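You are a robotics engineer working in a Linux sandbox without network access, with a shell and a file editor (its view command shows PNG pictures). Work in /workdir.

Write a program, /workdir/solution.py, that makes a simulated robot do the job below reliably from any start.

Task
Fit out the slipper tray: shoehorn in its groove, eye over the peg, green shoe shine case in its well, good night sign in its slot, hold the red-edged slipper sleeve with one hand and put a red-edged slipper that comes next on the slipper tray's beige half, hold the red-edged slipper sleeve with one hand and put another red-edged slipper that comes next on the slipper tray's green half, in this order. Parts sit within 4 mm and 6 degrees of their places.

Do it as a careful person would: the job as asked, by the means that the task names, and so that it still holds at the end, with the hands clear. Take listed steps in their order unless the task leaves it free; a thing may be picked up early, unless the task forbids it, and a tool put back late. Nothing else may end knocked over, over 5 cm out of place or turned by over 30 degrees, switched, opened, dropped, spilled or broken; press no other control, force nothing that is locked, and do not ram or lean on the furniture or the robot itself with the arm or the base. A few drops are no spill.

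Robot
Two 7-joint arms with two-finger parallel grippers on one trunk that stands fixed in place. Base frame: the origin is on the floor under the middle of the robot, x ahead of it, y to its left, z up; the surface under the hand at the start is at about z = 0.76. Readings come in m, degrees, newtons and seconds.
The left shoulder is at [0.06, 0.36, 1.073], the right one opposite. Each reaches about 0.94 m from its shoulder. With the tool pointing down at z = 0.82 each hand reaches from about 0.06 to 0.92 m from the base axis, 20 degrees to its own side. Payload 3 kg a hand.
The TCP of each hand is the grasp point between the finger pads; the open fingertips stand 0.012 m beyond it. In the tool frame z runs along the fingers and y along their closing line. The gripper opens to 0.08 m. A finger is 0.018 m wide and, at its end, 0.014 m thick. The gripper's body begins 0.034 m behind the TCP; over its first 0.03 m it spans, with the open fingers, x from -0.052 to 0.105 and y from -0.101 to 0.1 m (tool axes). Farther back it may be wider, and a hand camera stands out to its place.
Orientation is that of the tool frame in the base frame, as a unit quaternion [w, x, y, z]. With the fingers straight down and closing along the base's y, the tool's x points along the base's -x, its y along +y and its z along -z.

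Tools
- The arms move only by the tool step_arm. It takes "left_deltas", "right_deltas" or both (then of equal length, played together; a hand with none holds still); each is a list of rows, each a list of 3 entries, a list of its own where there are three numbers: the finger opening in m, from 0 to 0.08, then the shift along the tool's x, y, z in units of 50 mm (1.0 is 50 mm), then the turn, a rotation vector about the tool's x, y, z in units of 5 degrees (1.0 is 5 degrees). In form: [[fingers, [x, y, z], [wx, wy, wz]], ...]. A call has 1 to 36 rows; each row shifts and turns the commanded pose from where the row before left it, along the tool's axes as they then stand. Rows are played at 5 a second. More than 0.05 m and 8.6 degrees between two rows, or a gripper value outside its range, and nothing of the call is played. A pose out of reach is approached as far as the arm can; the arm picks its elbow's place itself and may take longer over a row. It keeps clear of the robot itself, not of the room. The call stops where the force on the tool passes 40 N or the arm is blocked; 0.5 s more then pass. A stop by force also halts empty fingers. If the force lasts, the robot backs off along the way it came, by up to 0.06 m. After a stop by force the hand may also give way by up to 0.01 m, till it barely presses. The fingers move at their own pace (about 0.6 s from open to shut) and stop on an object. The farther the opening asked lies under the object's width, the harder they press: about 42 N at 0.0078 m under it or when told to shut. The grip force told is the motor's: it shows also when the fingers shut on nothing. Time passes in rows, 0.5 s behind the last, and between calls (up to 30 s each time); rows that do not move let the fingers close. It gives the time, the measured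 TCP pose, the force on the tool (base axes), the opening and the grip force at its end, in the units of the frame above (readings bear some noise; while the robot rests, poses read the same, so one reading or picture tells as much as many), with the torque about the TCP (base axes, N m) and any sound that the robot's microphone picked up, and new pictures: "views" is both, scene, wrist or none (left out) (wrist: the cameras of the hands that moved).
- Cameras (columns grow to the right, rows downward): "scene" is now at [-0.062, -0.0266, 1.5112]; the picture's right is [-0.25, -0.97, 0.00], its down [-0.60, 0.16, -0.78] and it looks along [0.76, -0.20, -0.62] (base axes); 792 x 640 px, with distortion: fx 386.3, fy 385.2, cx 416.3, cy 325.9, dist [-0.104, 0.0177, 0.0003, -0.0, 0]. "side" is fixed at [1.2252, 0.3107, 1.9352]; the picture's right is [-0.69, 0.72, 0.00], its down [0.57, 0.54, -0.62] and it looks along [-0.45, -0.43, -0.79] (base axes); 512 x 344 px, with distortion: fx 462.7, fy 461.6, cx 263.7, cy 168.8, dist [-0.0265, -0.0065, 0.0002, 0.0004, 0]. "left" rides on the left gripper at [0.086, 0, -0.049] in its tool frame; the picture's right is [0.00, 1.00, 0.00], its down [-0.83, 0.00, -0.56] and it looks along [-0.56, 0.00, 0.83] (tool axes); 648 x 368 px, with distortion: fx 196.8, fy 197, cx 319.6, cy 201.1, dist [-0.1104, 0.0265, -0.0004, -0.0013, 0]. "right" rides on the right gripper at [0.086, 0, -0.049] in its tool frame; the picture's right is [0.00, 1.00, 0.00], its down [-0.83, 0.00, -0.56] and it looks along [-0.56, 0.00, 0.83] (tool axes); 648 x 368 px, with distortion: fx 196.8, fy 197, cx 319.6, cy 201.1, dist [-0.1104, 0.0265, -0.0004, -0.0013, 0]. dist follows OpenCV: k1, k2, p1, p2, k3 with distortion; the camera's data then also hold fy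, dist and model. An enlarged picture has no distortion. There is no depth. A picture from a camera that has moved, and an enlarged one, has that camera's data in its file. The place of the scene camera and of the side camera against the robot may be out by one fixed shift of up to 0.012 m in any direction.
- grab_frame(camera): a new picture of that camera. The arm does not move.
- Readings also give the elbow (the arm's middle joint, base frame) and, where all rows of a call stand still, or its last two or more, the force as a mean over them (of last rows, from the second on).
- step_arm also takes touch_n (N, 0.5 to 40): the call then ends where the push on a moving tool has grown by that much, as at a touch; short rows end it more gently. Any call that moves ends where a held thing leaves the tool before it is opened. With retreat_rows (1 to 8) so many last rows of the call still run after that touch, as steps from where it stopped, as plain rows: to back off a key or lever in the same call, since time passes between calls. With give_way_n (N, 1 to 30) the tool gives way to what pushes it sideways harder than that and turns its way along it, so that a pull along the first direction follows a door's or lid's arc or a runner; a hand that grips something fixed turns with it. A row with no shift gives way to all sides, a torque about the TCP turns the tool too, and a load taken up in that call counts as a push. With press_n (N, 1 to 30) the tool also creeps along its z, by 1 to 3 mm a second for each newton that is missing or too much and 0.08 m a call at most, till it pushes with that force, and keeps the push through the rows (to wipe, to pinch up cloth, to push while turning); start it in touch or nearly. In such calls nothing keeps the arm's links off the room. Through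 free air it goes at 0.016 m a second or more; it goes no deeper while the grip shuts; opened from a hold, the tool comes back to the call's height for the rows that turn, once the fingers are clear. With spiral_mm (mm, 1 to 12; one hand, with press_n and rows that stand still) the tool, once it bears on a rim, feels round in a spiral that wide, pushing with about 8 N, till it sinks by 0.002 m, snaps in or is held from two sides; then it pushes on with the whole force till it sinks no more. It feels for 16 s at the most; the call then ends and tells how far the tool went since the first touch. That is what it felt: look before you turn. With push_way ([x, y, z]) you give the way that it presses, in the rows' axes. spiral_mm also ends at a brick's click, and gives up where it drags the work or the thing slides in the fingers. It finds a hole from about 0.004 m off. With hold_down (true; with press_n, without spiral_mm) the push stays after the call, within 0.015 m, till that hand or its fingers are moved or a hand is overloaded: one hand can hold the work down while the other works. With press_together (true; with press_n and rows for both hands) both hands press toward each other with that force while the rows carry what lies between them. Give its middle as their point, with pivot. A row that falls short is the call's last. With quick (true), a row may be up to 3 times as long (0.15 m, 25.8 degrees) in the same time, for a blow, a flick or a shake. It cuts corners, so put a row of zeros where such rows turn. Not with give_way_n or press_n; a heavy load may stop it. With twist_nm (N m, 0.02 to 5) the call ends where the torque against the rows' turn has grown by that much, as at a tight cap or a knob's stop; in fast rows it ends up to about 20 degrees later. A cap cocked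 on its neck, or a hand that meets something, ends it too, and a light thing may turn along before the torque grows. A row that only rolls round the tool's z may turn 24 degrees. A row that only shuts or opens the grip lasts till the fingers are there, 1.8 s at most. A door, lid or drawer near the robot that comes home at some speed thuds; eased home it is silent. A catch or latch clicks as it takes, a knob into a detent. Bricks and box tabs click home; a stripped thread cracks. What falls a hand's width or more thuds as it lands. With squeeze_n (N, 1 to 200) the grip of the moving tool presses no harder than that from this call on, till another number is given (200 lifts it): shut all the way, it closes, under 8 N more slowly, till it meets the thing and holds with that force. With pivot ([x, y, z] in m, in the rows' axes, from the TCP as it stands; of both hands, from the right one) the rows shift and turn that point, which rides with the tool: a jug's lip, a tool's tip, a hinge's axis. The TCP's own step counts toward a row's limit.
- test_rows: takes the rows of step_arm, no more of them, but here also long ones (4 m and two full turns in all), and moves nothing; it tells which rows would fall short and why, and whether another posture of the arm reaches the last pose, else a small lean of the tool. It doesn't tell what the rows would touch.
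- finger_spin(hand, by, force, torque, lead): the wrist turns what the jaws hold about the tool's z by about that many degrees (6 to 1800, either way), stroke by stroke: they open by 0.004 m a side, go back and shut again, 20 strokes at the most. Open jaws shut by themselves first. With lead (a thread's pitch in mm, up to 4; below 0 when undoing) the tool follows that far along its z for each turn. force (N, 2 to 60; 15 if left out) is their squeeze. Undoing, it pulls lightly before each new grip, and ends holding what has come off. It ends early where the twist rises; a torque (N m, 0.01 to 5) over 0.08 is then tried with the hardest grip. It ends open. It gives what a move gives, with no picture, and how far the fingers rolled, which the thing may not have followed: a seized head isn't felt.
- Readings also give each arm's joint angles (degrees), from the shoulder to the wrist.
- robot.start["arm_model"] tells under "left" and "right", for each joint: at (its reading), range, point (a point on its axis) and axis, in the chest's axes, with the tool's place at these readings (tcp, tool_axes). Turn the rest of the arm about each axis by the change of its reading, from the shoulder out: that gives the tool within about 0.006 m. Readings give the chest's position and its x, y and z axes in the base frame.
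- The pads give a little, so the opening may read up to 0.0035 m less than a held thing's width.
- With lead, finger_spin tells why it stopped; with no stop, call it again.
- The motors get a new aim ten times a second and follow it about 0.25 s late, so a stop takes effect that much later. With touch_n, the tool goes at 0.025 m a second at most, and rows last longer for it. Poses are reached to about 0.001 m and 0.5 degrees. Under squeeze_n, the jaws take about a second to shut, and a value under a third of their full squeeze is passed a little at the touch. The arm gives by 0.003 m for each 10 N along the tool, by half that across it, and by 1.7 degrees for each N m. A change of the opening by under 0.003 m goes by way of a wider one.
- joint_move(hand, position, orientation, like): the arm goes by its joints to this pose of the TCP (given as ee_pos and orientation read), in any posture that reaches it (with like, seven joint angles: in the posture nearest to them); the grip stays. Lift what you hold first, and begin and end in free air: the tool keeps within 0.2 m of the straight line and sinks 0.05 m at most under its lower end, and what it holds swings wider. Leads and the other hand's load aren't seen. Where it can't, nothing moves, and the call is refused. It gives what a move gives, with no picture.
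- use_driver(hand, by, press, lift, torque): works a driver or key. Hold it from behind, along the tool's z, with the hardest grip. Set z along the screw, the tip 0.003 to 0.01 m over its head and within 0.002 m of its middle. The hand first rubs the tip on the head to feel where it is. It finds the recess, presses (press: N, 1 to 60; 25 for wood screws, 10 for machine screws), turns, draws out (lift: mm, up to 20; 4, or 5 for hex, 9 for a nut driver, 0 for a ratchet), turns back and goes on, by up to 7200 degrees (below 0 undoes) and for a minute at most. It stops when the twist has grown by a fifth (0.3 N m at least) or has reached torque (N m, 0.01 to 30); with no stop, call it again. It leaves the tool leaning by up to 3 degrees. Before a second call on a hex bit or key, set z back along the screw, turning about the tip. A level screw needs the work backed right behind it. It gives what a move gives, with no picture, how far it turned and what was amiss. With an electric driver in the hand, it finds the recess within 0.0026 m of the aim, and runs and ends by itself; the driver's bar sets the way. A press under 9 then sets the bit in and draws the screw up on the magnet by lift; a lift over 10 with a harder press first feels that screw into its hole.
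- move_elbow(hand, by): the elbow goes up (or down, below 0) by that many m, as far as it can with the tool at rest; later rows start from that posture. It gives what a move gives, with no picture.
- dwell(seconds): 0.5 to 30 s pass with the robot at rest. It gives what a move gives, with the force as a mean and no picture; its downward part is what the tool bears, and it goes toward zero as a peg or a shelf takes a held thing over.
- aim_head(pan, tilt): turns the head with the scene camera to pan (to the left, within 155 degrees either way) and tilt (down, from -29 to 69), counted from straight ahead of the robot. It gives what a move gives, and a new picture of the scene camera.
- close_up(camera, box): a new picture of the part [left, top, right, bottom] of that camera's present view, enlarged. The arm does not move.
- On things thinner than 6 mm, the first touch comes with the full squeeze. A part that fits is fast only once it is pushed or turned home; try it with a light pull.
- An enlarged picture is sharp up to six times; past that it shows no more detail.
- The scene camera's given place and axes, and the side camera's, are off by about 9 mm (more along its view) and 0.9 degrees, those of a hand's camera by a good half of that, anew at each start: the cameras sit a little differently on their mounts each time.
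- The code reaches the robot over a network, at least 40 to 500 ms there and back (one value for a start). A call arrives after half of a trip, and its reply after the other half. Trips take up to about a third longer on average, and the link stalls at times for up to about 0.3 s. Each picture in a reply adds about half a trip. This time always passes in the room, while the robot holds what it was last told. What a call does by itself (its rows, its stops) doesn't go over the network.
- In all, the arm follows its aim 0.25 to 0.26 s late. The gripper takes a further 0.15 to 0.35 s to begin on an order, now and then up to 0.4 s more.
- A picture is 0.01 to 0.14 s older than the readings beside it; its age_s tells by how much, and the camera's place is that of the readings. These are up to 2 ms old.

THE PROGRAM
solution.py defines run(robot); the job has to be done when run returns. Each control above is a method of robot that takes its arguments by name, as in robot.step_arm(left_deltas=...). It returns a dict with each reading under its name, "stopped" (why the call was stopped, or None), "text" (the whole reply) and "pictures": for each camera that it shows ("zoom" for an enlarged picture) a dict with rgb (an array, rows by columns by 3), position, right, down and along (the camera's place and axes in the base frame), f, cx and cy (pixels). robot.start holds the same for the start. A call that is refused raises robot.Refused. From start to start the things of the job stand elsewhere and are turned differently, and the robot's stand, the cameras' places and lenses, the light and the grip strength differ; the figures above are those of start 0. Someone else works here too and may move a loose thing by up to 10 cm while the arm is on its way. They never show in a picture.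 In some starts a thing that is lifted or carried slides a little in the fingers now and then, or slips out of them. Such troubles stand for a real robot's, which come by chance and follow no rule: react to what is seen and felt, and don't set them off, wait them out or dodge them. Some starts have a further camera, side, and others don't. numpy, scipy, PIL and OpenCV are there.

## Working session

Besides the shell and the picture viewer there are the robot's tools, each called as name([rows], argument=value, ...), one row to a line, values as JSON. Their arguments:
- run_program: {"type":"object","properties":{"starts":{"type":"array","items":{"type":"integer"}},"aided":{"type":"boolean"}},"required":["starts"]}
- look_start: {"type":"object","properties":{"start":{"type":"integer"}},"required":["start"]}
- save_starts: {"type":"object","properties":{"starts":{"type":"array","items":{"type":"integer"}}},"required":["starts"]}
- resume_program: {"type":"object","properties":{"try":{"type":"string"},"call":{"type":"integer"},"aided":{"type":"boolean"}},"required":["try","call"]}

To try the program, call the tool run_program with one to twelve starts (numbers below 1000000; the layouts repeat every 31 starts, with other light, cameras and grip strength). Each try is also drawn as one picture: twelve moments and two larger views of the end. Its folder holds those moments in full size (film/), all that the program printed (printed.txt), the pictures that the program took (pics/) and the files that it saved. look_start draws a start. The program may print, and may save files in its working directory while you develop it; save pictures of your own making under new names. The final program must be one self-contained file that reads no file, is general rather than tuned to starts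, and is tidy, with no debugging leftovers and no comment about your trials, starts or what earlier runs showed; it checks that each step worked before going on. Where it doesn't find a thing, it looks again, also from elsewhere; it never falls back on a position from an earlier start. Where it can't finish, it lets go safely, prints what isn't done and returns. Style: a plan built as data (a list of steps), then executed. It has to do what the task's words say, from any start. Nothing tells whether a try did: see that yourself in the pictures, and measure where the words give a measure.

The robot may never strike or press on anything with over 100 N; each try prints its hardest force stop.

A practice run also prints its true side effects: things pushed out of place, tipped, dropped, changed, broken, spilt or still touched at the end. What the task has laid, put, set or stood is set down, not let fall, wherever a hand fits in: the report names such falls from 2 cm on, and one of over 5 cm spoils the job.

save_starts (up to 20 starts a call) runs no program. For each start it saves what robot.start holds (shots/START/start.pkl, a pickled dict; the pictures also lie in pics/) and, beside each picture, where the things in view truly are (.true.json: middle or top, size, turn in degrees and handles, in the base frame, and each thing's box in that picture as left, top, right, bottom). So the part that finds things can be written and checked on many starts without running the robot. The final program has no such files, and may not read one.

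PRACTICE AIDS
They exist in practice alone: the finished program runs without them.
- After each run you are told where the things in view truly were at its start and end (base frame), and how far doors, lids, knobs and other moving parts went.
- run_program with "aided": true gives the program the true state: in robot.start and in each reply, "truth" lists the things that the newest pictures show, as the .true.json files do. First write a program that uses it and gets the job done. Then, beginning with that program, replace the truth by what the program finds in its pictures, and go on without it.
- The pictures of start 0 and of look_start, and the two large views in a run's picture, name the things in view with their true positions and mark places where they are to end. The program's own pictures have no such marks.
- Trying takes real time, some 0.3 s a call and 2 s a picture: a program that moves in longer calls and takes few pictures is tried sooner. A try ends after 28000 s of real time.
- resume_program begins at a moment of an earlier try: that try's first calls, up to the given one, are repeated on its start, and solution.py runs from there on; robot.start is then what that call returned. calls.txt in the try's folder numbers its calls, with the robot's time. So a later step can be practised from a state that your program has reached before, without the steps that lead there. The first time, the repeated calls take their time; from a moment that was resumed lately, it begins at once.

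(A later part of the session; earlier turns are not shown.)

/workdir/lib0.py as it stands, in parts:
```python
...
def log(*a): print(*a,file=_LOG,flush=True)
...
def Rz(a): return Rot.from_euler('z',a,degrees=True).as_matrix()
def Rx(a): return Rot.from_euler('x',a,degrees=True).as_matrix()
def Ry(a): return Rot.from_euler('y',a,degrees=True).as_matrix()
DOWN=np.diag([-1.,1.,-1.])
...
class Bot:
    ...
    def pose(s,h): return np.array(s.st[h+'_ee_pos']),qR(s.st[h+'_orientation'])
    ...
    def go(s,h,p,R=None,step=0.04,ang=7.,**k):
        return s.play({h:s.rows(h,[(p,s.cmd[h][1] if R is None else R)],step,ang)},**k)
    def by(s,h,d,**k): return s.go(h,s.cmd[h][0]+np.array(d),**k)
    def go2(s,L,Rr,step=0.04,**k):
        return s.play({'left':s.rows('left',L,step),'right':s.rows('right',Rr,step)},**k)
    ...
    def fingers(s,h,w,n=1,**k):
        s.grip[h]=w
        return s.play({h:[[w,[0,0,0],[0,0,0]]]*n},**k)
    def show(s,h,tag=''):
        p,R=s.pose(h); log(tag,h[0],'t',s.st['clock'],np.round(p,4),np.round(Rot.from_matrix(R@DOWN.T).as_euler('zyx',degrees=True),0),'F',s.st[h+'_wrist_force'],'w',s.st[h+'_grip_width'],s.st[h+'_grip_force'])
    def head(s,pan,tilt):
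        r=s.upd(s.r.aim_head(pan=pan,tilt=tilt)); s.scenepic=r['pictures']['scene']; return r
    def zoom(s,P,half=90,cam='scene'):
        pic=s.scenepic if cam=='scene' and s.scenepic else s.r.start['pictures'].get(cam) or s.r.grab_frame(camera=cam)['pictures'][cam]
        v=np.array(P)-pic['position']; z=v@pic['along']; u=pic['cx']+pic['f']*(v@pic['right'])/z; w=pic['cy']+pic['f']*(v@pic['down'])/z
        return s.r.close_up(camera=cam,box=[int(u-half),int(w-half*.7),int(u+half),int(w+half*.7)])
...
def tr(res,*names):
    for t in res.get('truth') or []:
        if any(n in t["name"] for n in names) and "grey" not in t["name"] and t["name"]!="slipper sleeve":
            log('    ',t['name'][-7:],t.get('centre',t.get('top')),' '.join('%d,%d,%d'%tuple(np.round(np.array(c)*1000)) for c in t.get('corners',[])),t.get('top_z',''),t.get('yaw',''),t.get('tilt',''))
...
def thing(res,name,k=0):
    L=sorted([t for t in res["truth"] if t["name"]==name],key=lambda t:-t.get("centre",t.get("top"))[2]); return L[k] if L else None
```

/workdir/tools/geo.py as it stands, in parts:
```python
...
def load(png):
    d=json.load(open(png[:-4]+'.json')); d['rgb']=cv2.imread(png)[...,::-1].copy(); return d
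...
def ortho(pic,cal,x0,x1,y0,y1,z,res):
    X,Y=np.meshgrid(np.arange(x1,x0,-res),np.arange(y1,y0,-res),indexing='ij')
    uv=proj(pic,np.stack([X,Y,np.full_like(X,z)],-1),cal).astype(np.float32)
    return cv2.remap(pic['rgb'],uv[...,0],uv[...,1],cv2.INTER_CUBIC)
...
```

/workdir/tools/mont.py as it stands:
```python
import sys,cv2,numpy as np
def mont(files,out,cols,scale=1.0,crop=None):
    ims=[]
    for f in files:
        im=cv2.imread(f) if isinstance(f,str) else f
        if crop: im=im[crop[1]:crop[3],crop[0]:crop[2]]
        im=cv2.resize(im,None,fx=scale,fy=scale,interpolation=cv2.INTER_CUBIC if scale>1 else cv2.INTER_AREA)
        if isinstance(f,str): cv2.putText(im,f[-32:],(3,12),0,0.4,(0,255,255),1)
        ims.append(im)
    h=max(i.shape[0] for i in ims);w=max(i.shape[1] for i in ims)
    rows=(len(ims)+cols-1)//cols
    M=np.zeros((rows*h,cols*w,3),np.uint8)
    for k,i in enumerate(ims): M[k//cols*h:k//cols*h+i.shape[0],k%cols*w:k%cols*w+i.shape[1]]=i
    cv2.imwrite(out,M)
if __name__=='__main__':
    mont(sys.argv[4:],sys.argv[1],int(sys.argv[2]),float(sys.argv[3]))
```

View /workdir/view/a.png

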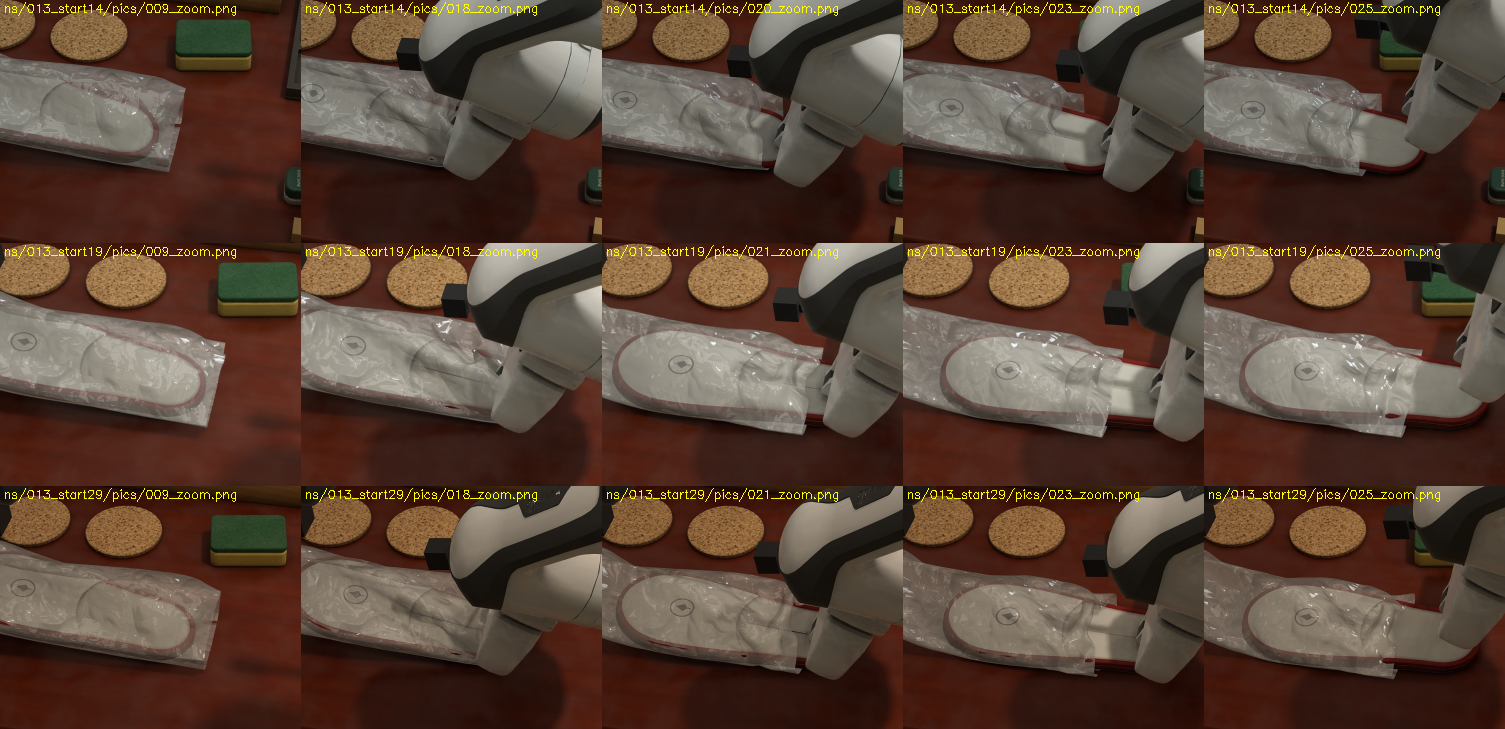

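```bash
cd /workdir
cat > exp1.py <<'EOF'
def run(robot):
    b=Bot(robot); b.grip['left']=0.
    b.head(10,48)
    def look(tag,P=None,**k):
        r=b.zoom(P if P is not None else b.pose('right')[0]+[0,0.10,-0.01],90); b.show('right',tag); tr(r,'red-edged'); return r
    R=Rz(-90)@DOWN
    b.grip['right']=0.08
    r=b.go('right',(0.59,0.05,0.88),R); r=look('a')
    t=thing(r,'red-edged slipper'); cs=np.array(t['corners']); h=(cs[0]+cs[3])/2+[0,0.008,0]
    b.go('right',(h[0],h[1],0.81)); b.go('right',(h[0],h[1],0.7805),step=0.01); 
    r=b.fingers('right',0.08,2,views='wrist'); b.show('right','pre')
    r=b.fingers('right',0.0,6,squeeze_n=6,views='wrist'); look('pinch')
    b.by('right',(0,0,0.02),step=0.01); look('up')
    b.by('right',(0,-0.06,0.03),step=0.015); look('pull')
    b.go2([(b.cmd['left'][0]+[0,0.05,0],b.cmd['left'][1])],[(b.cmd['right'][0]+[0,-0.10,0.02],R)],step=0.015); look('pull')
    b.by('right',(0,-0.06,0.02),step=0.015); look('pull')
    b.by('right',(0,0,0.08),step=0.015,views='wrist'); look('air')
EOF
cat lib0.py exp1.py > solution.py; tail -3 runs/013_start19/calls.txt
```

```text
19 38.0 s close_up
20 39.5 s step_arm
21 39.9 s close_up
```

resume_program(try="013_start19", call=21, aided=true)

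```text
start 19: the program ran to its end; ended at 65 s after 18 calls; force stops 0; side effects: turndown sleeve is still touched; picture: runs/014_start19/film.png
truly, at the start (base frame, m): shoehorn middle [0.472, -0.092, 0.768], turned 4.0 degrees; shoe shine case middle [0.621, -0.246, 0.773], turned 51.0 degrees; good night sign middle [0.596, -0.052, 0.792], turned -99.0 degrees; red-edged slipper middle [0.59, 0.245, 0.764]; red-edged slipper sleeve middle [0.59, 0.224, 0.769]; slipper tray's beige half top [0.89, -0.174, 0.765], turned -90.0 degrees; red-edged slipper middle [0.59, 0.246, 0.773]; slipper tray's green half top [0.759, -0.174, 0.765], turned -90.0 degrees; sponge middle [0.755, 0.13, 0.776]; sign holder middle [0.596, -0.052, 0.767], turned -99.0 degrees; coaster middle [0.76, 0.295, 0.763], turned -90.0 degrees; slipper tray middle [0.834, -0.15, 0.775], turned -90.0 degrees; coaster middle [0.76, 0.42, 0.763], turned -90.0 degrees
truly, at the end (base frame, m): shoehorn middle [0.472, -0.092, 0.768], turned 4.0 degrees; shoe shine case middle [0.621, -0.246, 0.773], turned 51.0 degrees; good night sign middle [0.595, -0.061, 0.792], turned -99.0 degrees; red-edged slipper middle [0.591, 0.275, 0.773]; red-edged slipper sleeve middle [0.589, 0.357, 0.793]; slipper tray's beige half top [0.89, -0.174, 0.765], turned -90.0 degrees; red-edged slipper middle [0.59, 0.277, 0.764]; slipper tray's green half top [0.759, -0.174, 0.765], turned -90.0 degrees; sign holder middle [0.595, -0.06, 0.767], turned -99.0 degrees; coaster middle [0.76, 0.42, 0.763], turned -90.0 degrees; coaster middle [0.76, 0.295, 0.763], turned -90.0 degrees; slipper tray middle [0.834, -0.15, 0.775], turned -90.0 degrees; sponge middle [0.755, 0.13, 0.776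]
```

```bash
cd /workdir && R=$(ls -d runs/* | tail -1); grep -v sleeve $R/log.txt | cut -c1-130; python3 tools/mont.py view/a.png 4 0.48 $(ls $R/pics/*.png | grep -v '000_\|scene' | tail -10)
```

```text
a r t 43.6 [0.5907 0.0502 0.8796] [-90.  -0.  -0.] F [0.6, 0.3, -0.6] w 0.0802 0.0
     slipper [0.59, 0.224, 0.773] 624,89,771 630,335,777 550,335,774 558,89,769 0.78  
     slipper [0.59, 0.226, 0.764] 624,92,763 629,338,766 549,337,765 558,91,763 0.77  
pre r t 48.4 [0.5922 0.0975 0.7836] [-90.  -0.   0.] F [-0.7, -0.7, 4.4] w 0.0802 0.2
pinch r t 51.2 [0.5928 0.0978 0.7835] [-90.  -0.   0.] F [1.8, 0.8, 5.2] w 0.0769 4.7
     slipper [0.593, 0.225, 0.773] 624,90,769 633,335,779 554,336,777 559,90,769 0.782  
     slipper [0.592, 0.227, 0.764] 625,92,763 631,338,766 552,338,765 559,92,762 0.77  
STOP stopped in row 3 (right hand): the held thing left the tool; the commanded pose is now the measured one
up r t 53.4 [0.5907 0.0969 0.7917] [-90.  -0.  -0.] F [0.5, 0.2, 1.0] w 0.0666 0.0
     slipper [0.592, 0.225, 0.773] 624,90,771 632,336,777 553,336,774 558,90,769 0.78  
     slipper [0.591, 0.227, 0.764] 624,92,763 630,338,766 551,338,765 558,92,763 0.77  
pull r t 56.0 [0.5911 0.0376 0.8216] [-90.  -0.   0.] F [0.6, 0.2, -0.5] w 0.0287 0.0
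     slipper [0.592, 0.225, 0.773] 624,90,771 632,336,777 553,336,774 558,90,769 0.78  
     slipper [0.591, 0.227, 0.764] 624,92,763 630,338,766 551,338,765 558,92,763 0.77  
pull r t 58.8 [ 0.5896 -0.0627  0.8424] [-90.  -0.   0.] F [-0.6, 0.1, -0.1] w 0.0 12.1
     slipper [0.591, 0.275, 0.773] 624,140,771 631,386,777 551,386,774 558,140,769 0.78  
     slipper [0.59, 0.277, 0.764] 624,142,763 629,389,765 549,388,765 558,142,763 0.77  
pull r t 61.2 [ 0.5893 -0.1232  0.8618] [-90.  -0.   0.] F [0.3, 0.6, -0.1] w 0.0 11.4
     slipper [0.591, 0.275, 0.773] 624,140,771 631,386,777 551,386,774 558,140,769 0.78  
     slipper [0.59, 0.277, 0.764] 624,142,763 629,389,765 549,388,765 558,142,763 0.77  
air r t 63.9 [ 0.5906 -0.1231  0.9421] [-90.  -0.   0.] F [0.9, -0.3, -0.8] w 0.0 11.3
     slipper [0.591, 0.275, 0.773] 624,140,771 631,386,777 551,386,774 558,140,769 0.78  
     slipper [0.59, 0.277, 0.764] 624,142,763 629,389,765 549,388,765 558,142,763 0.77  
```

View /workdir/view/a.png

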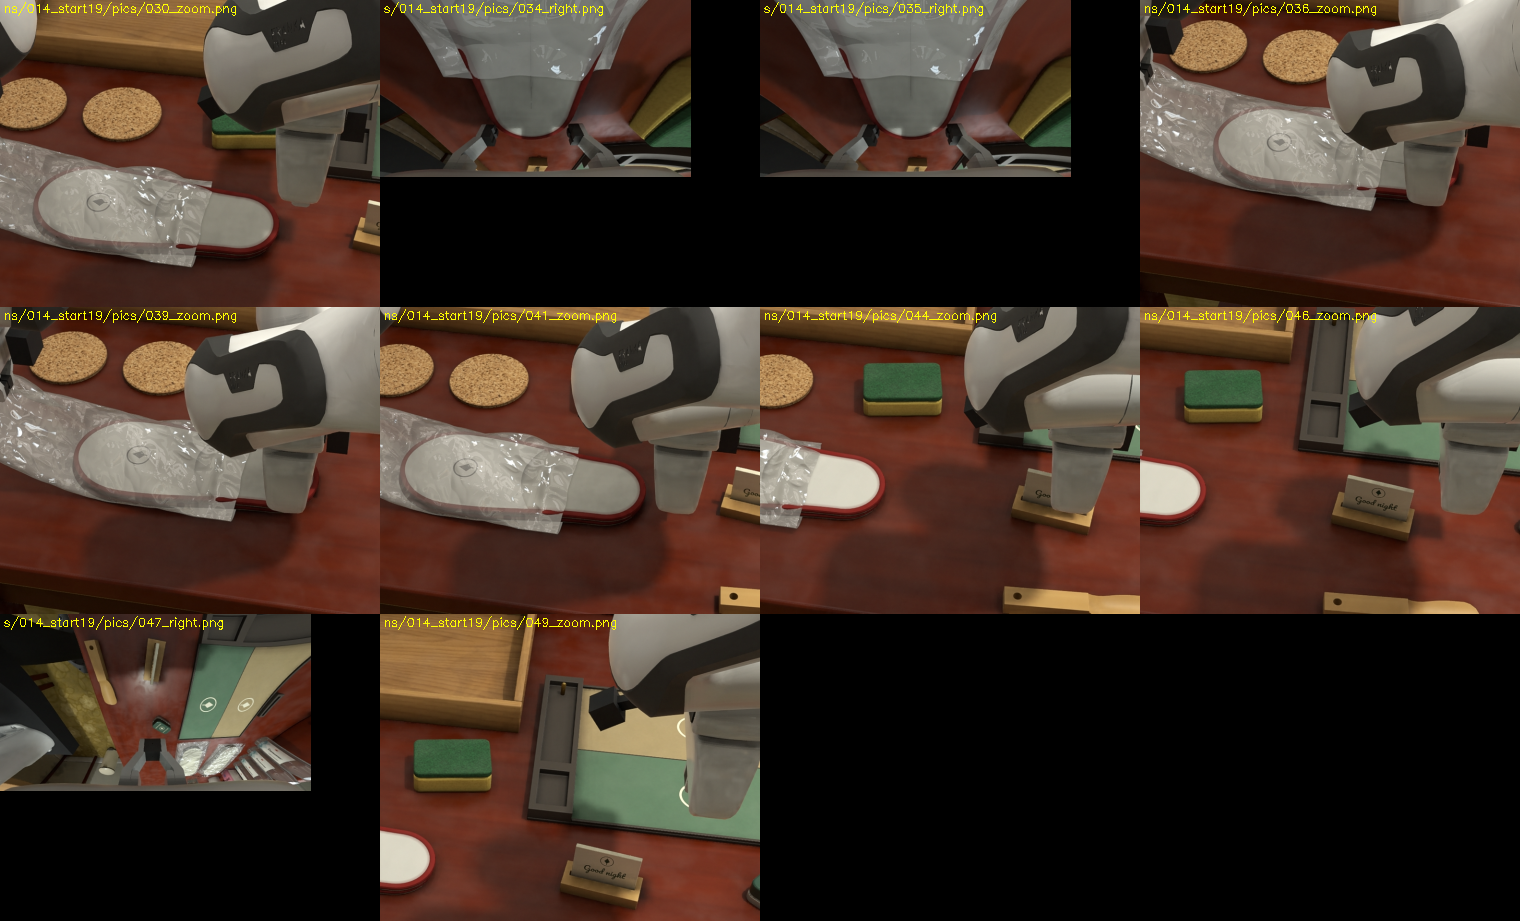

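```bash
cd /workdir && cat > tools/t1.py <<'EOF'
import sys; sys.path.insert(0,'tools')
from geo import *
from mont import mont
D='runs/014_start19/pics/'
out=[]
for f,(y0,y1) in (('034_right',(0.05,0.2)),('030_zoom',(0.05,0.38))):
    p=load(D+f+'.png'); o=ortho(p,np.zeros(6),0.52,0.66,y0,y1,0.771,0.0004)[...,::-1].copy()
    o=np.clip(o*1.8,0,255).astype(np.uint8)
    for y in np.arange(y0,y1,0.01):
        u=int((y1-y)/0.0004); cv2.line(o,(u,0),(u,8),(0,255,255)); 
        if round(y*100)%2==0: cv2.putText(o,'%d'%round(y*1000),(u-10,20),0,0.35,(0,255,255))
    for x in np.arange(0.52,0.66,0.01):
        v=int((0.66-x)/0.0004); cv2.line(o,(0,v),(8,v),(0,255,255)); cv2.putText(o,'%d'%round(x*1000),(10,v+3),0,0.35,(0,255,255))
    out.append(o)
cv2.imwrite('view/a.png',np.hstack(out))
EOF
python3 tools/t1.py
```

```text
(no output)
```

View /workdir/view/a.png

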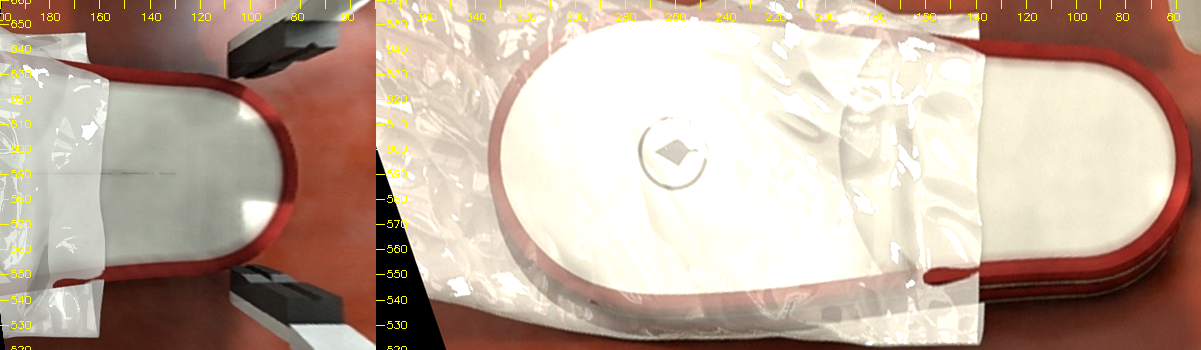

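```bash
cd /workdir && cat > exp1.py <<'EOF'
def run(robot):
    b=Bot(robot); b.grip['left']=0.
    b.head(10,48)
    def look(tag,P=None,**k):
        r=b.zoom(P if P is not None else b.pose('right')[0]+[0,0.10,-0.03],100); b.show('right',tag); tr(r,'red-edged'); return r
    R=Rz(-90)@DOWN
    b.grip['right']=0.08
    r=b.go('right',(0.59,0.05,0.88),R); r=b.zoom((0.59,0.2,0.77),90)
    t=thing(r,'red-edged slipper'); cs=np.array(t['corners']); h=(cs[0]+cs[3])/2+[0,-0.003,0]
    b.go('right',(h[0],h[1],0.81)); b.go('right',(h[0],h[1],0.7805),step=0.01); 
    r=b.fingers('right',0.08,2); b.show('right','pre')
    r=b.fingers('right',0.0,6,squeeze_n=12,views='wrist'); look('pinch')
    b.by('right',(0,0,0.02),step=0.01); look('up')
    b.by('right',(0,-0.04,0.04),step=0.015); look('pull')
    b.go2([(b.cmd['left'][0]+[0,0.05,0],b.cmd['left'][1])],[(b.cmd['right'][0]+[0,-0.06,0.05],R)],step=0.015); look('pull')
    b.by('right',(0,-0.06,0.02),step=0.015); look('pull')
    b.by('right',(0,0,0.08),step=0.015,views='wrist'); look('air')
EOF
cat lib0.py exp1.py > solution.py; cat > tools/l.sh <<'EOF'
#!/bin/bash
# usage: l.sh n cols scale
R=$(ls -d runs/* | tail -1); echo $R; grep -v "${X:-  sleeve}" $R/log.txt | grep -v '^STOP.*as much as was' | cut -c1-${W:-150}; python3 tools/mont.py view/a.png ${2:-4} ${3:-0.48} $(ls $R/pics/*.png | grep -v '000_\|scene' | tail -${1:-8})
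EOF
chmod +x tools/l.sh
```

```text
(no output)
```

resume_program(try="013_start19", call=21, aided=true)

```text
start 19: the program ran to its end; ended at 65 s after 18 calls; force stops 0; side effects: turndown sleeve is still touched; picture: runs/015_start19/film.png
truly, at the start (base frame, m): shoehorn middle [0.472, -0.092, 0.768], turned 4.0 degrees; shoe shine case middle [0.621, -0.246, 0.773], turned 51.0 degrees; good night sign middle [0.596, -0.052, 0.792], turned -99.0 degrees; red-edged slipper middle [0.59, 0.245, 0.764]; red-edged slipper sleeve middle [0.59, 0.224, 0.769]; slipper tray's beige half top [0.89, -0.174, 0.765], turned -90.0 degrees; red-edged slipper middle [0.59, 0.246, 0.773]; slipper tray's green half top [0.759, -0.174, 0.765], turned -90.0 degrees; sponge middle [0.755, 0.13, 0.776]; sign holder middle [0.596, -0.052, 0.767], turned -99.0 degrees; coaster middle [0.76, 0.295, 0.763], turned -90.0 degrees; slipper tray middle [0.834, -0.15, 0.775], turned -90.0 degrees; coaster middle [0.76, 0.42, 0.763], turned -90.0 degrees
truly, at the end (base frame, m): shoehorn middle [0.472, -0.092, 0.768], turned 4.0 degrees; shoe shine case middle [0.621, -0.246, 0.773], turned 51.0 degrees; good night sign middle [0.596, -0.052, 0.792], turned -99.0 degrees; red-edged slipper middle [0.583, 0.266, 0.773]; red-edged slipper sleeve middle [0.59, 0.357, 0.793]; slipper tray's beige half top [0.89, -0.174, 0.765], turned -90.0 degrees; red-edged slipper middle [0.591, 0.278, 0.764]; slipper tray's green half top [0.759, -0.174, 0.765], turned -90.0 degrees; coaster middle [0.76, 0.42, 0.763], turned -90.0 degrees; sign holder middle [0.596, -0.052, 0.767], turned -99.0 degrees; coaster middle [0.76, 0.295, 0.763], turned -90.0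 degrees; sponge middle [0.755, 0.13, 0.776]; slipper tray middle [0.834, -0.15, 0.775], turned -90.0 degrees
```

```bash
cd /workdir && tools/l.sh 8 4 0.48
```

```text
runs/015_start19
pre r t 48.2 [0.5917 0.0863 0.7806] [-90.  -0.  -0.] F [0.1, -0.1, -0.7] w 0.0802 0.0
pinch r t 51.6 [0.592  0.0864 0.7814] [-90.  -0.   0.] F [-0.3, 0.2, 1.5] w 0.0643 9.0
     slipper [0.591, 0.226, 0.773] 624,91,772 629,338,776 549,337,774 563,91,768 0.78  
     slipper [0.591, 0.229, 0.764] 628,95,763 628,341,765 548,339,765 562,93,763 0.77  
up r t 54.2 [0.5913 0.0867 0.8005] [-90.   0.   0.] F [-0.3, -0.2, 0.5] w 0.0635 9.5
     slipper [0.591, 0.226, 0.78] 623,91,792 630,338,775 550,337,773 562,91,788 0.795  
     slipper [0.592, 0.228, 0.764] 628,94,763 629,341,765 549,339,765 562,93,763 0.77  
STOP stopped in row 4 (right hand): the held thing left the tool; the commanded pose is now the measured one
pull r t 56.6 [0.5922 0.0585 0.8291] [-90.  -1.   0.] F [-0.1, -0.1, 1.3] w 0.0519 0.1
     slipper [0.582, 0.218, 0.773] 633,324,777 554,332,774 536,87,769 602,80,771 0.78  
     slipper [0.591, 0.23, 0.764] 626,95,763 629,341,765 550,340,765 560,94,763 0.77  
pull r t 59.2 [ 0.5916 -0.002   0.8779] [-90.  -0.   0.] F [-0.1, 0.7, -0.6] w 0.013 0.0
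     slipper [0.583, 0.266, 0.773] 633,373,777 553,380,774 537,135,769 603,129,771 0.78  
     slipper [0.591, 0.278, 0.764] 627,144,763 629,390,765 549,389,765 561,143,763 0.77  
pull r t 61.6 [ 0.5913 -0.0612  0.8975] [-90.  -0.   0.] F [-0.3, -0.7, 0.0] w 0.0003 22.5
     slipper [0.583, 0.266, 0.773] 633,373,777 553,380,774 537,135,769 603,129,771 0.78  
     slipper [0.591, 0.278, 0.764] 627,144,763 629,390,765 549,389,765 561,143,763 0.77  
air r t 64.3 [ 0.5914 -0.0618  0.9784] [-90.  -0.   0.] F [-0.1, -0.4, -0.2] w 0.0003 22.5
     slipper [0.583, 0.266, 0.773] 633,373,777 553,380,774 537,135,769 603,129,771 0.78  
     slipper [0.591, 0.278, 0.764] 627,144,763 629,390,765 549,389,765 561,143,763 0.77  
```

View /workdir/view/a.png

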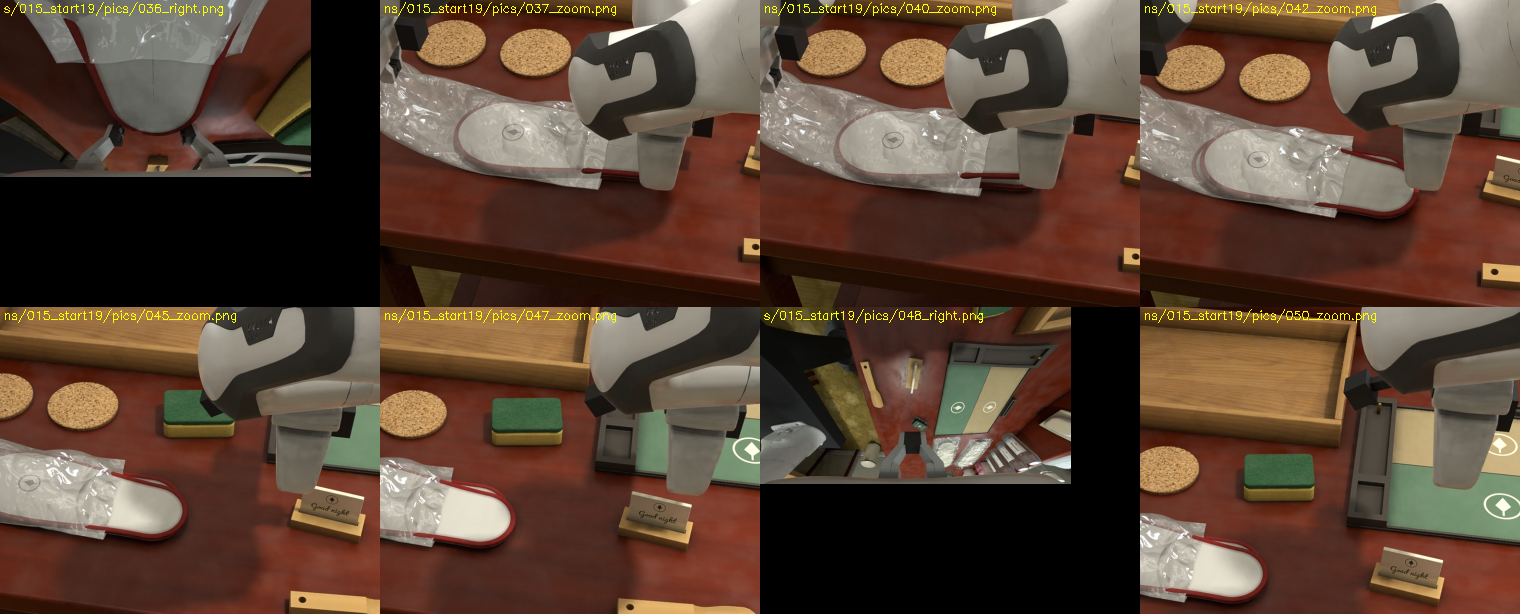

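```bash
cd /workdir && cat > exp1.py <<'EOF'
def run(robot):
    b=Bot(robot); b.grip['left']=0.; b.grip['right']=0.
    b.head(10,48)
    b.go('right',(0.59,0.125,0.81)); b.by('right',(0,0,-0.04),touch_n=4); b.show('right')
    b.by('left',(0,0.12,0.01),step=0.02); b.by('left',(0,0.12,0.06),step=0.02)
    b.go('left',(0.80,0.66,1.0),step=0.02)
    b.by('right',(0,0,0.1)); b.go('right',(0.59,0.0,0.92),Rz(-90)@DOWN); b.fingers('right',0.08,3)
    r=b.zoom((0.59,0.25,0.77),90); tr(r,'red-edged')
    b.go('right',(0.50,0.22,0.90),Ry(-5)@DOWN); r=b.fingers('right',0.08,2,views='wrist')
    b.go('right',(0.59,0.08,0.86),Rz(90)@DOWN); r=b.fingers('right',0.08,2,views='wrist')
    b.go('right',(0.59,0.0,0.92),Rz(-90)@DOWN)
EOF
cat lib0.py exp1.py > solution.py
```

```text
(no output)
```

resume_program(try="013_start14", call=21, aided=true)

```text
start 14: the program ran to its end; ended at 65 s after 15 calls; force stops 0; side effects: turndown sleeve is still touched; picture: runs/016_start14/film.png
truly, at the start (base frame, m): shoehorn middle [0.488, -0.075, 0.768], turned 0.0 degrees; shoe shine case middle [0.546, -0.014, 0.773], turned 5.0 degrees; good night sign middle [0.614, -0.085, 0.792], turned -103.0 degrees; red-edged slipper middle [0.59, 0.246, 0.773]; red-edged slipper sleeve middle [0.59, 0.224, 0.769]; slipper tray's beige half top [0.89, -0.174, 0.765], turned -90.0 degrees; red-edged slipper middle [0.59, 0.245, 0.764]; slipper tray's green half top [0.759, -0.174, 0.765], turned -90.0 degrees; sign holder middle [0.614, -0.085, 0.767], turned -103.0 degrees; coaster middle [0.76, 0.295, 0.763], turned -90.0 degrees; sponge middle [0.755, 0.13, 0.776]; coaster middle [0.76, 0.42, 0.763], turned -90.0 degrees; slipper sleeve middle [0.774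, -0.509, 0.769]; slipper tray middle [0.834, -0.15, 0.775], turned -90.0 degrees; grey-edged slipper middle [0.776, -0.53, 0.776]; grey-edged slipper middle [0.774, -0.53, 0.764]
truly, at the end (base frame, m): shoehorn middle [0.488, -0.075, 0.768], turned 0.0 degrees; shoe shine case middle [0.546, -0.014, 0.773], turned 5.0 degrees; good night sign middle [0.614, -0.085, 0.792], turned -103.0 degrees; red-edged slipper middle [0.587, 0.265, 0.764]; red-edged slipper sleeve middle [0.781, 0.605, 0.885]; slipper tray's beige half top [0.89, -0.174, 0.765], turned -90.0 degrees; red-edged slipper middle [0.783, 0.613, 0.865]; slipper tray's green half top [0.759, -0.174, 0.765], turned -90.0 degrees; sign holder middle [0.614, -0.085, 0.767], turned -103.0 degrees; sponge middle [0.755, 0.13, 0.776]; slipper tray middle [0.834, -0.15, 0.775], turned -90.0 degrees; coaster middle [0.76, 0.42, 0.763], turned -90.0 degrees; coaster middle [0.76, 0.295, 0.763], turned -90.0 degrees
```

```bash
cd /workdir && X=zzz tools/l.sh 3 3 0.75; tail -1 $(ls -d runs/* | tail -1)/calls.txt
```

```text
runs/016_start14
 r t 37.4 [0.5909 0.1242 0.7827] [-90.  -0.  30.] F [0.6, 0.8, 2.1] w 0.0 22.8
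     slipper [0.587, 0.265, 0.764] 622,130,763 626,377,765 546,376,765 556,130,763 0.77  
      sleeve [0.781, 0.601, 0.886] 859,687,995 744,700,999 696,512,789 803,482,785 0.999  
     slipper [0.782, 0.612, 0.867] 841,678,943 756,693,939 721,532,776 793,513,776 0.958  
36 65.3 s step_arm
```

View /workdir/view/a.png

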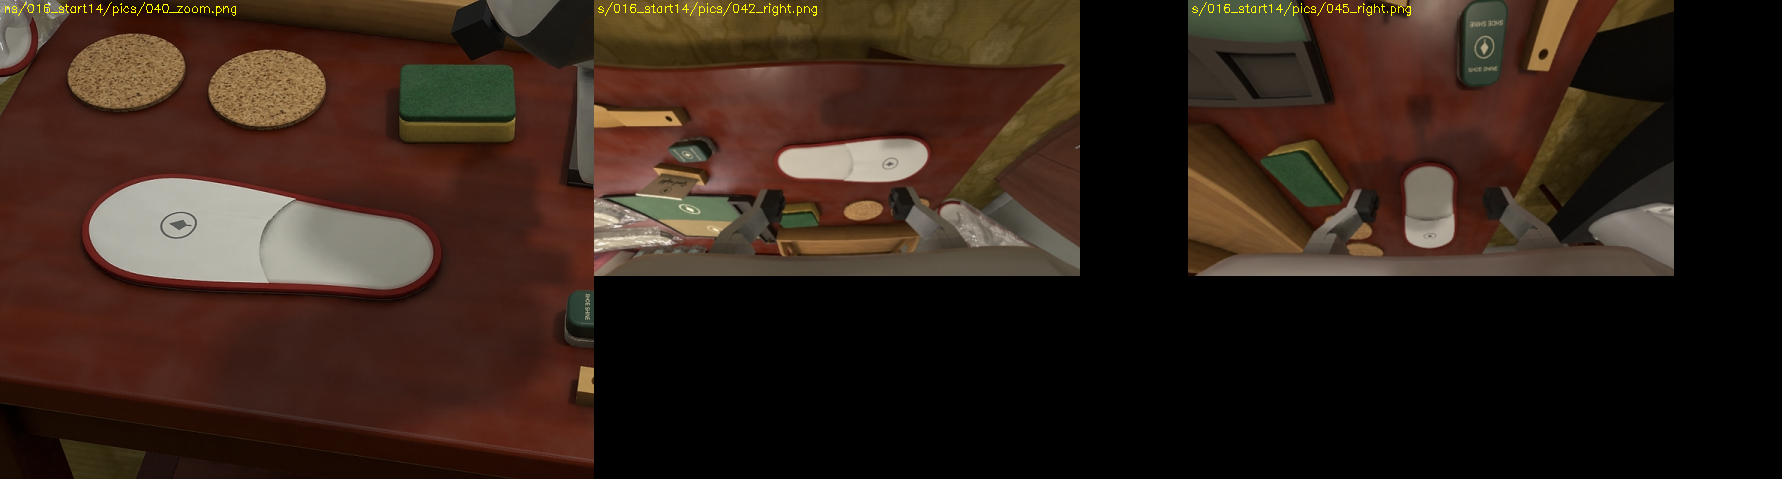

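```bash
cd /workdir && cat > exp1.py <<'EOF'
def slip(b):
    r=b.zoom((0.59,0.25,0.80),90)
    L=[t for t in r['truth'] if t['name']=='red-edged slipper' and t['centre'][0]<0.72]
    if not L: return None
    t=L[0]; cs=np.array(t['corners']); 
    e=[(np.linalg.norm(cs[i]-cs[(i+1)%4]),i) for i in range(4)]; i=min(e)[1]
    heel=(cs[i]+cs[(i+1)%4])/2; toe=(cs[(i+2)%4]+cs[(i+3)%4])/2
    log('   heel',heel.round(3),'toe',toe.round(3),'top',t['top_z'],'roll',round((cs[i]-cs[(i+1)%4])[2],3))
    return heel,toe
def run(robot):
    b=Bot(robot); b.grip['left']=0.
    b.head(18,48)
    for name,d,yaw,w,F in (('vamp x',0.155,-90,0.04,6),('vamp x',0.15,-90,0.07,10),('vamp edge y',0.135,0,0.04,6),('vamp y',0.17,0,0.05,10),('side',-0.001,-90,0.08,12),('side',0.0,-90,0.08,22)):
        heel,toe=slip(b); u=toe-heel; u[2]=0; u/=np.linalg.norm(u); a=np.degrees(np.arctan2(u[1],u[0]))-90
        c=heel+u*d; R=Rz(a+yaw)@DOWN; b.grip['right']=w; log(name,d,yaw,w,F)
        b.go('right',(c[0],c[1],0.83),R); b.go('right',(c[0],c[1],0.795))
        b.go('right',(c[0],c[1],0.77),touch_n=2); b.show('right','touch')
        if name=='side':
            b.by('right',(0,0,0.0007)); b.fingers('right',0.,6,squeeze_n=F)
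        else:
            b.fingers('right',w,3,press_n=F,squeeze_n=200); b.fingers('right',0.,6,press_n=F)
        b.show('right','shut')
        b.by('right',(0,0,0.05),step=0.012); b.fingers('right',0,3); b.show('right','up'); slip(b)
        b.by('right',(0,0,-0.047),step=0.012); b.fingers('right',w,4); b.by('right',(0,0,0.05)); b.go('right',(0.59,0.05,0.92))
EOF
cat lib0.py exp1.py > solution.py
```

```text
(no output)
```

resume_program(try="016_start14", call=36, aided=true)

```text
start 14: the program ran to its end; ended at 182 s after 79 calls; force stops 1, the hardest at 55 N; side effects: turndown sleeve is still touched; picture: runs/017_start14/film.png
truly, at the start (base frame, m): shoehorn middle [0.488, -0.075, 0.768], turned 0.0 degrees; shoe shine case middle [0.546, -0.014, 0.773], turned 5.0 degrees; good night sign middle [0.614, -0.085, 0.792], turned -103.0 degrees; red-edged slipper middle [0.59, 0.246, 0.773]; red-edged slipper sleeve middle [0.59, 0.224, 0.769]; slipper tray's beige half top [0.89, -0.174, 0.765], turned -90.0 degrees; red-edged slipper middle [0.59, 0.245, 0.764]; slipper tray's green half top [0.759, -0.174, 0.765], turned -90.0 degrees; sign holder middle [0.614, -0.085, 0.767], turned -103.0 degrees; coaster middle [0.76, 0.295, 0.763], turned -90.0 degrees; sponge middle [0.755, 0.13, 0.776]; coaster middle [0.76, 0.42, 0.763], turned -90.0 degrees; slipper sleeve middle [0.774, -0.509, 0.769]; slipper tray middle [0.834, -0.15, 0.775], turned -90.0 degrees; grey-edged slipper middle [0.776, -0.53, 0.776]; grey-edged slipper middle [0.774, -0.53, 0.764]
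truly, at the end (base frame, m): shoehorn middle [0.488, -0.075, 0.768], turned 0.0 degrees; shoe shine case middle [0.546, -0.014, 0.773], turned 5.0 degrees; good night sign middle [0.614, -0.085, 0.792], turned -103.0 degrees; red-edged slipper middle [0.577, 0.269, 0.764]; red-edged slipper sleeve middle [0.784, 0.608, 0.884]; slipper tray's beige half top [0.89, -0.174, 0.765], turned -90.0 degrees; red-edged slipper middle [0.785, 0.613, 0.864]; slipper tray's green half top [0.759, -0.174, 0.765], turned -90.0 degrees; sign holder middle [0.614, -0.085, 0.767], turned -103.0 degrees; sponge middle [0.755, 0.13, 0.776]; slipper tray middle [0.834, -0.15, 0.775], turned -90.0 degrees; coaster middle [0.76, 0.295, 0.763], turned -90.0 degrees; coaster middle [0.76, 0.42, 0.763], turned -90.0 degrees
```

```bash
cd /workdir && R=$(ls -d runs/* | tail -1); grep -v '^STOP.*as much' $R/log.txt | cut -c1-130;  python3 tools/mont.py view/a.png 3 0.55 $(ls $R/pics/*zoom.png | tail -12 | sed -n '2~2p')
```

```text
   heel [0.589 0.13  0.763] toe [0.586 0.376 0.765] top 0.77 roll 0.0
vamp x 0.155 -90 0.04 6
touch r t 71.8 [0.5854 0.2322 0.8411] [-89.   0.  -0.] F [-0.5, 0.4, -0.7] w 0.0398 0.1
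shut r t 75.5 [0.5846 0.232  0.8196] [-89.  -0.   0.] F [0.8, -0.1, -0.3] w 0.0002 24.7
up r t 78.5 [0.5847 0.2327 0.8696] [-89.  -0.   0.] F [-0.3, -0.2, 0.7] w 0.0002 25.2
   heel [0.589 0.13  0.763] toe [0.586 0.376 0.765] top 0.77 roll 0.0
   heel [0.589 0.13  0.763] toe [0.586 0.376 0.765] top 0.77 roll 0.0
vamp x 0.15 -90 0.07 10
touch r t 89.5 [0.5869 0.2343 0.8435] [-89.   0.   0.] F [-0.1, -0.1, 0.9] w 0.0702 0.1
shut r t 93.5 [0.5853 0.2336 0.8057] [-88.  -0.   1.] F [-0.2, 0.5, 0.4] w 0.0 25.3
up r t 96.5 [0.587  0.2345 0.8563] [-89.   0.   1.] F [-0.4, -0.1, -0.3] w 0.0 25.1
   heel [0.589 0.13  0.763] toe [0.586 0.376 0.765] top 0.77 roll 0.0
   heel [0.589 0.13  0.763] toe [0.586 0.376 0.765] top 0.77 roll 0.0
vamp edge y 0.135 0 0.04 6
touch r t 109.4 [0.588  0.2476 0.8312] [-8.  0.  0.] F [-0.5, 0.2, 0.2] w 0.0398 0.3
shut r t 113.0 [0.5869 0.2466 0.8106] [-8.  0.  0.] F [0.3, 0.4, -0.5] w 0.0001 25.2
up r t 116.1 [0.5871 0.2458 0.8609] [-8.  0. -0.] F [0.0, 0.1, -0.7] w 0.0001 25.0
   heel [0.589 0.13  0.763] toe [0.586 0.376 0.765] top 0.77 roll 0.0
   heel [0.589 0.13  0.763] toe [0.586 0.376 0.765] top 0.77 roll 0.0
vamp y 0.17 0 0.05 10
touch r t 128.4 [0.5863 0.2532 0.8453] [-1. -0.  1.] F [0.0, -0.3, -0.7] w 0.0502 0.1
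shut r t 132.2 [0.5852 0.252  0.8086] [-1. -0.  1.] F [-1.0, 0.2, -0.3] w 0.0001 23.8
up r t 135.3 [0.5852 0.2518 0.8594] [-1. -0.  1.] F [0.2, -0.4, 0.1] w 0.0001 23.2
   heel [0.589 0.13  0.763] toe [0.586 0.376 0.765] top 0.77 roll 0.0
   heel [0.589 0.13  0.763] toe [0.586 0.376 0.765] top 0.77 roll 0.0
side -0.001 -90 0.08 12
touch r t 149.2 [0.5889 0.1288 0.7724] [-89.  -0.   0.] F [1.0, 0.0, -0.4] w 0.0801 0.0
shut r t 153.6 [0.5893 0.1289 0.7754] [-90.  -0.   0.] F [1.2, 0.9, 4.4] w 0.0712 9.5
STOP stopped in row 4 (right hand): the held thing left the tool; the commanded pose is now the measured one
up r t 156.3 [0.5899 0.1283 0.7908] [-90.  -0.   0.] F [1.1, 0.6, -0.4] w 0.0377 0.1
   heel [0.594 0.132 0.763] toe [0.586 0.378 0.765] top 0.77 roll 0.0
STOP stopped in row 4 (right hand): the force on the tool passed its limit at 55 N (the readings are from after the stop); the com
   heel [0.566 0.131 0.763] toe [0.586 0.376 0.765] top 0.77 roll 0.0
side 0.0 -90 0.08 22
touch r t 168.9 [0.5659 0.1293 0.7724] [-95.  -0.  -0.] F [-0.1, -0.2, 0.8] w 0.08 0.0
shut r t 172.6 [0.5658 0.1298 0.7727] [-95.  -0.  -0.] F [-0.4, 0.1, -0.1] w 0.0636 17.5
up r t 175.8 [0.5658 0.1308 0.8223] [-95.  -0.  -0.] F [-0.3, -1.4, 0.4] w 0.0636 17.5
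   heel [0.566 0.132 0.814] toe [0.586 0.374 0.767] top 0.819 roll 0.0
```

View /workdir/view/a.png

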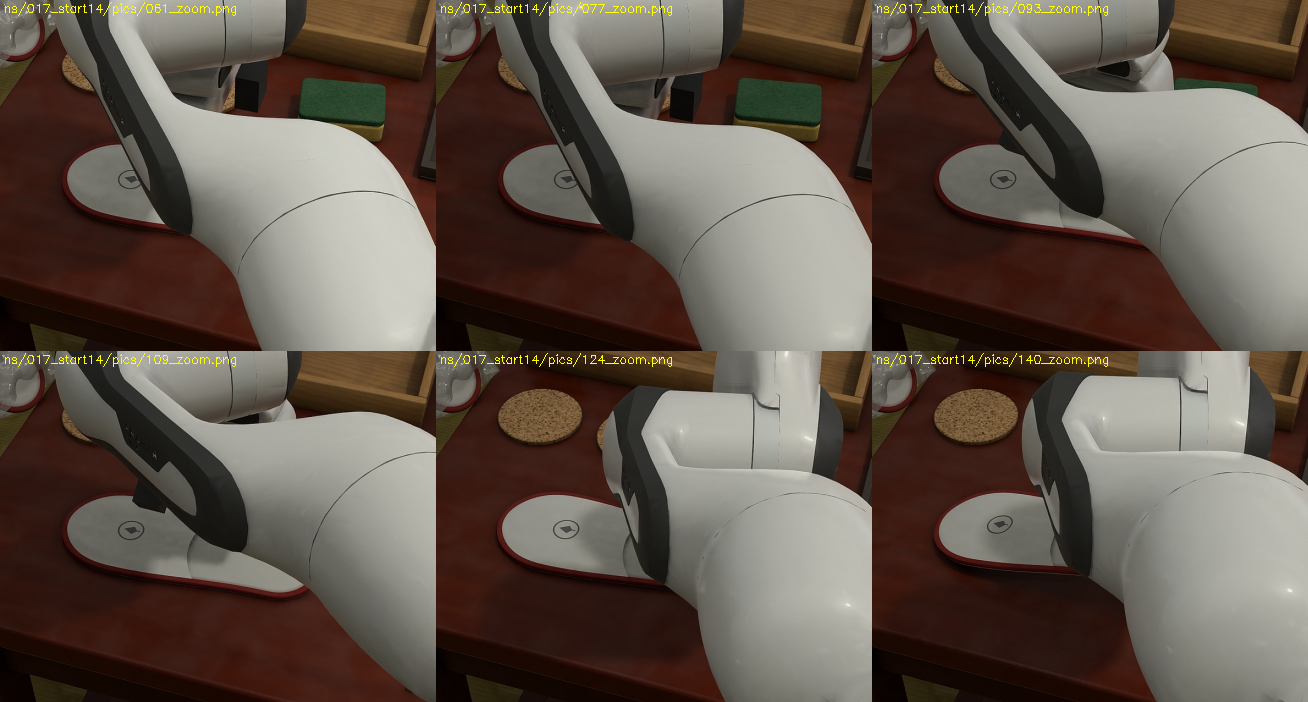

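```bash
cd /workdir && tail -1 runs/017_start14/calls.txt && cat > exp1.py <<'EOF'
def slip(b,P,half=100):
    r=b.zoom(P,half)
    L=[t for t in r['truth'] if t['name']=='red-edged slipper' and t['centre'][1]<0.5]
    if not L: return None
    t=L[0]; cs=np.array(t['corners']); 
    e=[(np.linalg.norm(cs[i]-cs[(i+1)%4]),i) for i in range(4)]; i=min(e)[1]
    heel=(cs[i]+cs[(i+1)%4])/2; toe=(cs[(i+2)%4]+cs[(i+3)%4])/2
    log('   heel',heel.round(3),'toe',toe.round(3),'mid',t['centre'],'top',t['top_z'],'roll',round((cs[i]-cs[(i+1)%4])[2],3))
    return heel,toe
def run(robot):
    b=Bot(robot); b.grip['left']=0.
    b.head(0,45)
    heel,toe=slip(b,(0.59,0.25,0.8)); u=toe-heel; u[2]=0; u/=np.linalg.norm(u); a=np.degrees(np.arctan2(u[1],u[0]))-90
    c=heel; R=Rz(a-90)@DOWN; b.grip['right']=0.08
    b.go('right',(c[0],c[1],0.83),R); b.go('right',(c[0],c[1],0.795))
    b.go('right',(c[0],c[1],0.77),touch_n=2); b.show('right','touch')
    b.fingers('right',0.,6,squeeze_n=22); b.show('right','shut')
    R=Rz(-90)@DOWN
    b.go('right',(0.59,0.11,0.87),R,step=0.015); b.go('right',(0.59,0.09,0.98),step=0.015); b.go('right',(0.60,-0.05,1.02),step=0.02); b.go('right',(0.70,-0.29,1.02),step=0.02); b.show('right','air'); slip(b,(0.7,-0.2,0.92),120)
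    b.go('right',(0.759,-0.295,0.90),step=0.02); slip(b,(0.75,-0.2,0.85))
    b.go('right',(0.759,-0.30,0.785),step=0.01); b.fingers('right',0.08,4); b.by('right',(0,-0.05,0.15))
    for name,d,yaw,w,F in (('vamp x',0.155,-90,0.04,6),('vamp x',0.15,-90,0.07,10),('vamp edge y',0.135,0,0.04,6),('vamp y',0.17,0,0.05,10)):
        heel,toe=slip(b,(0.76,-0.17,0.8)); u=toe-heel; u[2]=0; u/=np.linalg.norm(u); a=np.degrees(np.arctan2(u[1],u[0]))-90
        c=heel+u*d; R=Rz(a+yaw)@DOWN; b.grip['right']=w; log(name,d,yaw,w,F)
        b.go('right',(c[0],c[1],0.83),R); b.go('right',(c[0],c[1],0.80))
        b.go('right',(c[0],c[1],0.775),touch_n=2); b.show('right','touch')
        b.fingers('right',w,3,press_n=F,squeeze_n=200); b.fingers('right',0.,6,press_n=F)
        b.show('right','shut')
        b.by('right',(0,0,0.05),step=0.012); b.fingers('right',0,3); b.show('right','up'); slip(b,(0.76,-0.17,0.8),70)
        b.by('right',(0,0,-0.045),step=0.012); b.fingers('right',w,4); b.by('right',(0,0,0.05)); b.go('right',(0.7,-0.36,0.92))
EOF
cat lib0.py exp1.py > solution.py
```

```text
115 182.2 s step_arm
```

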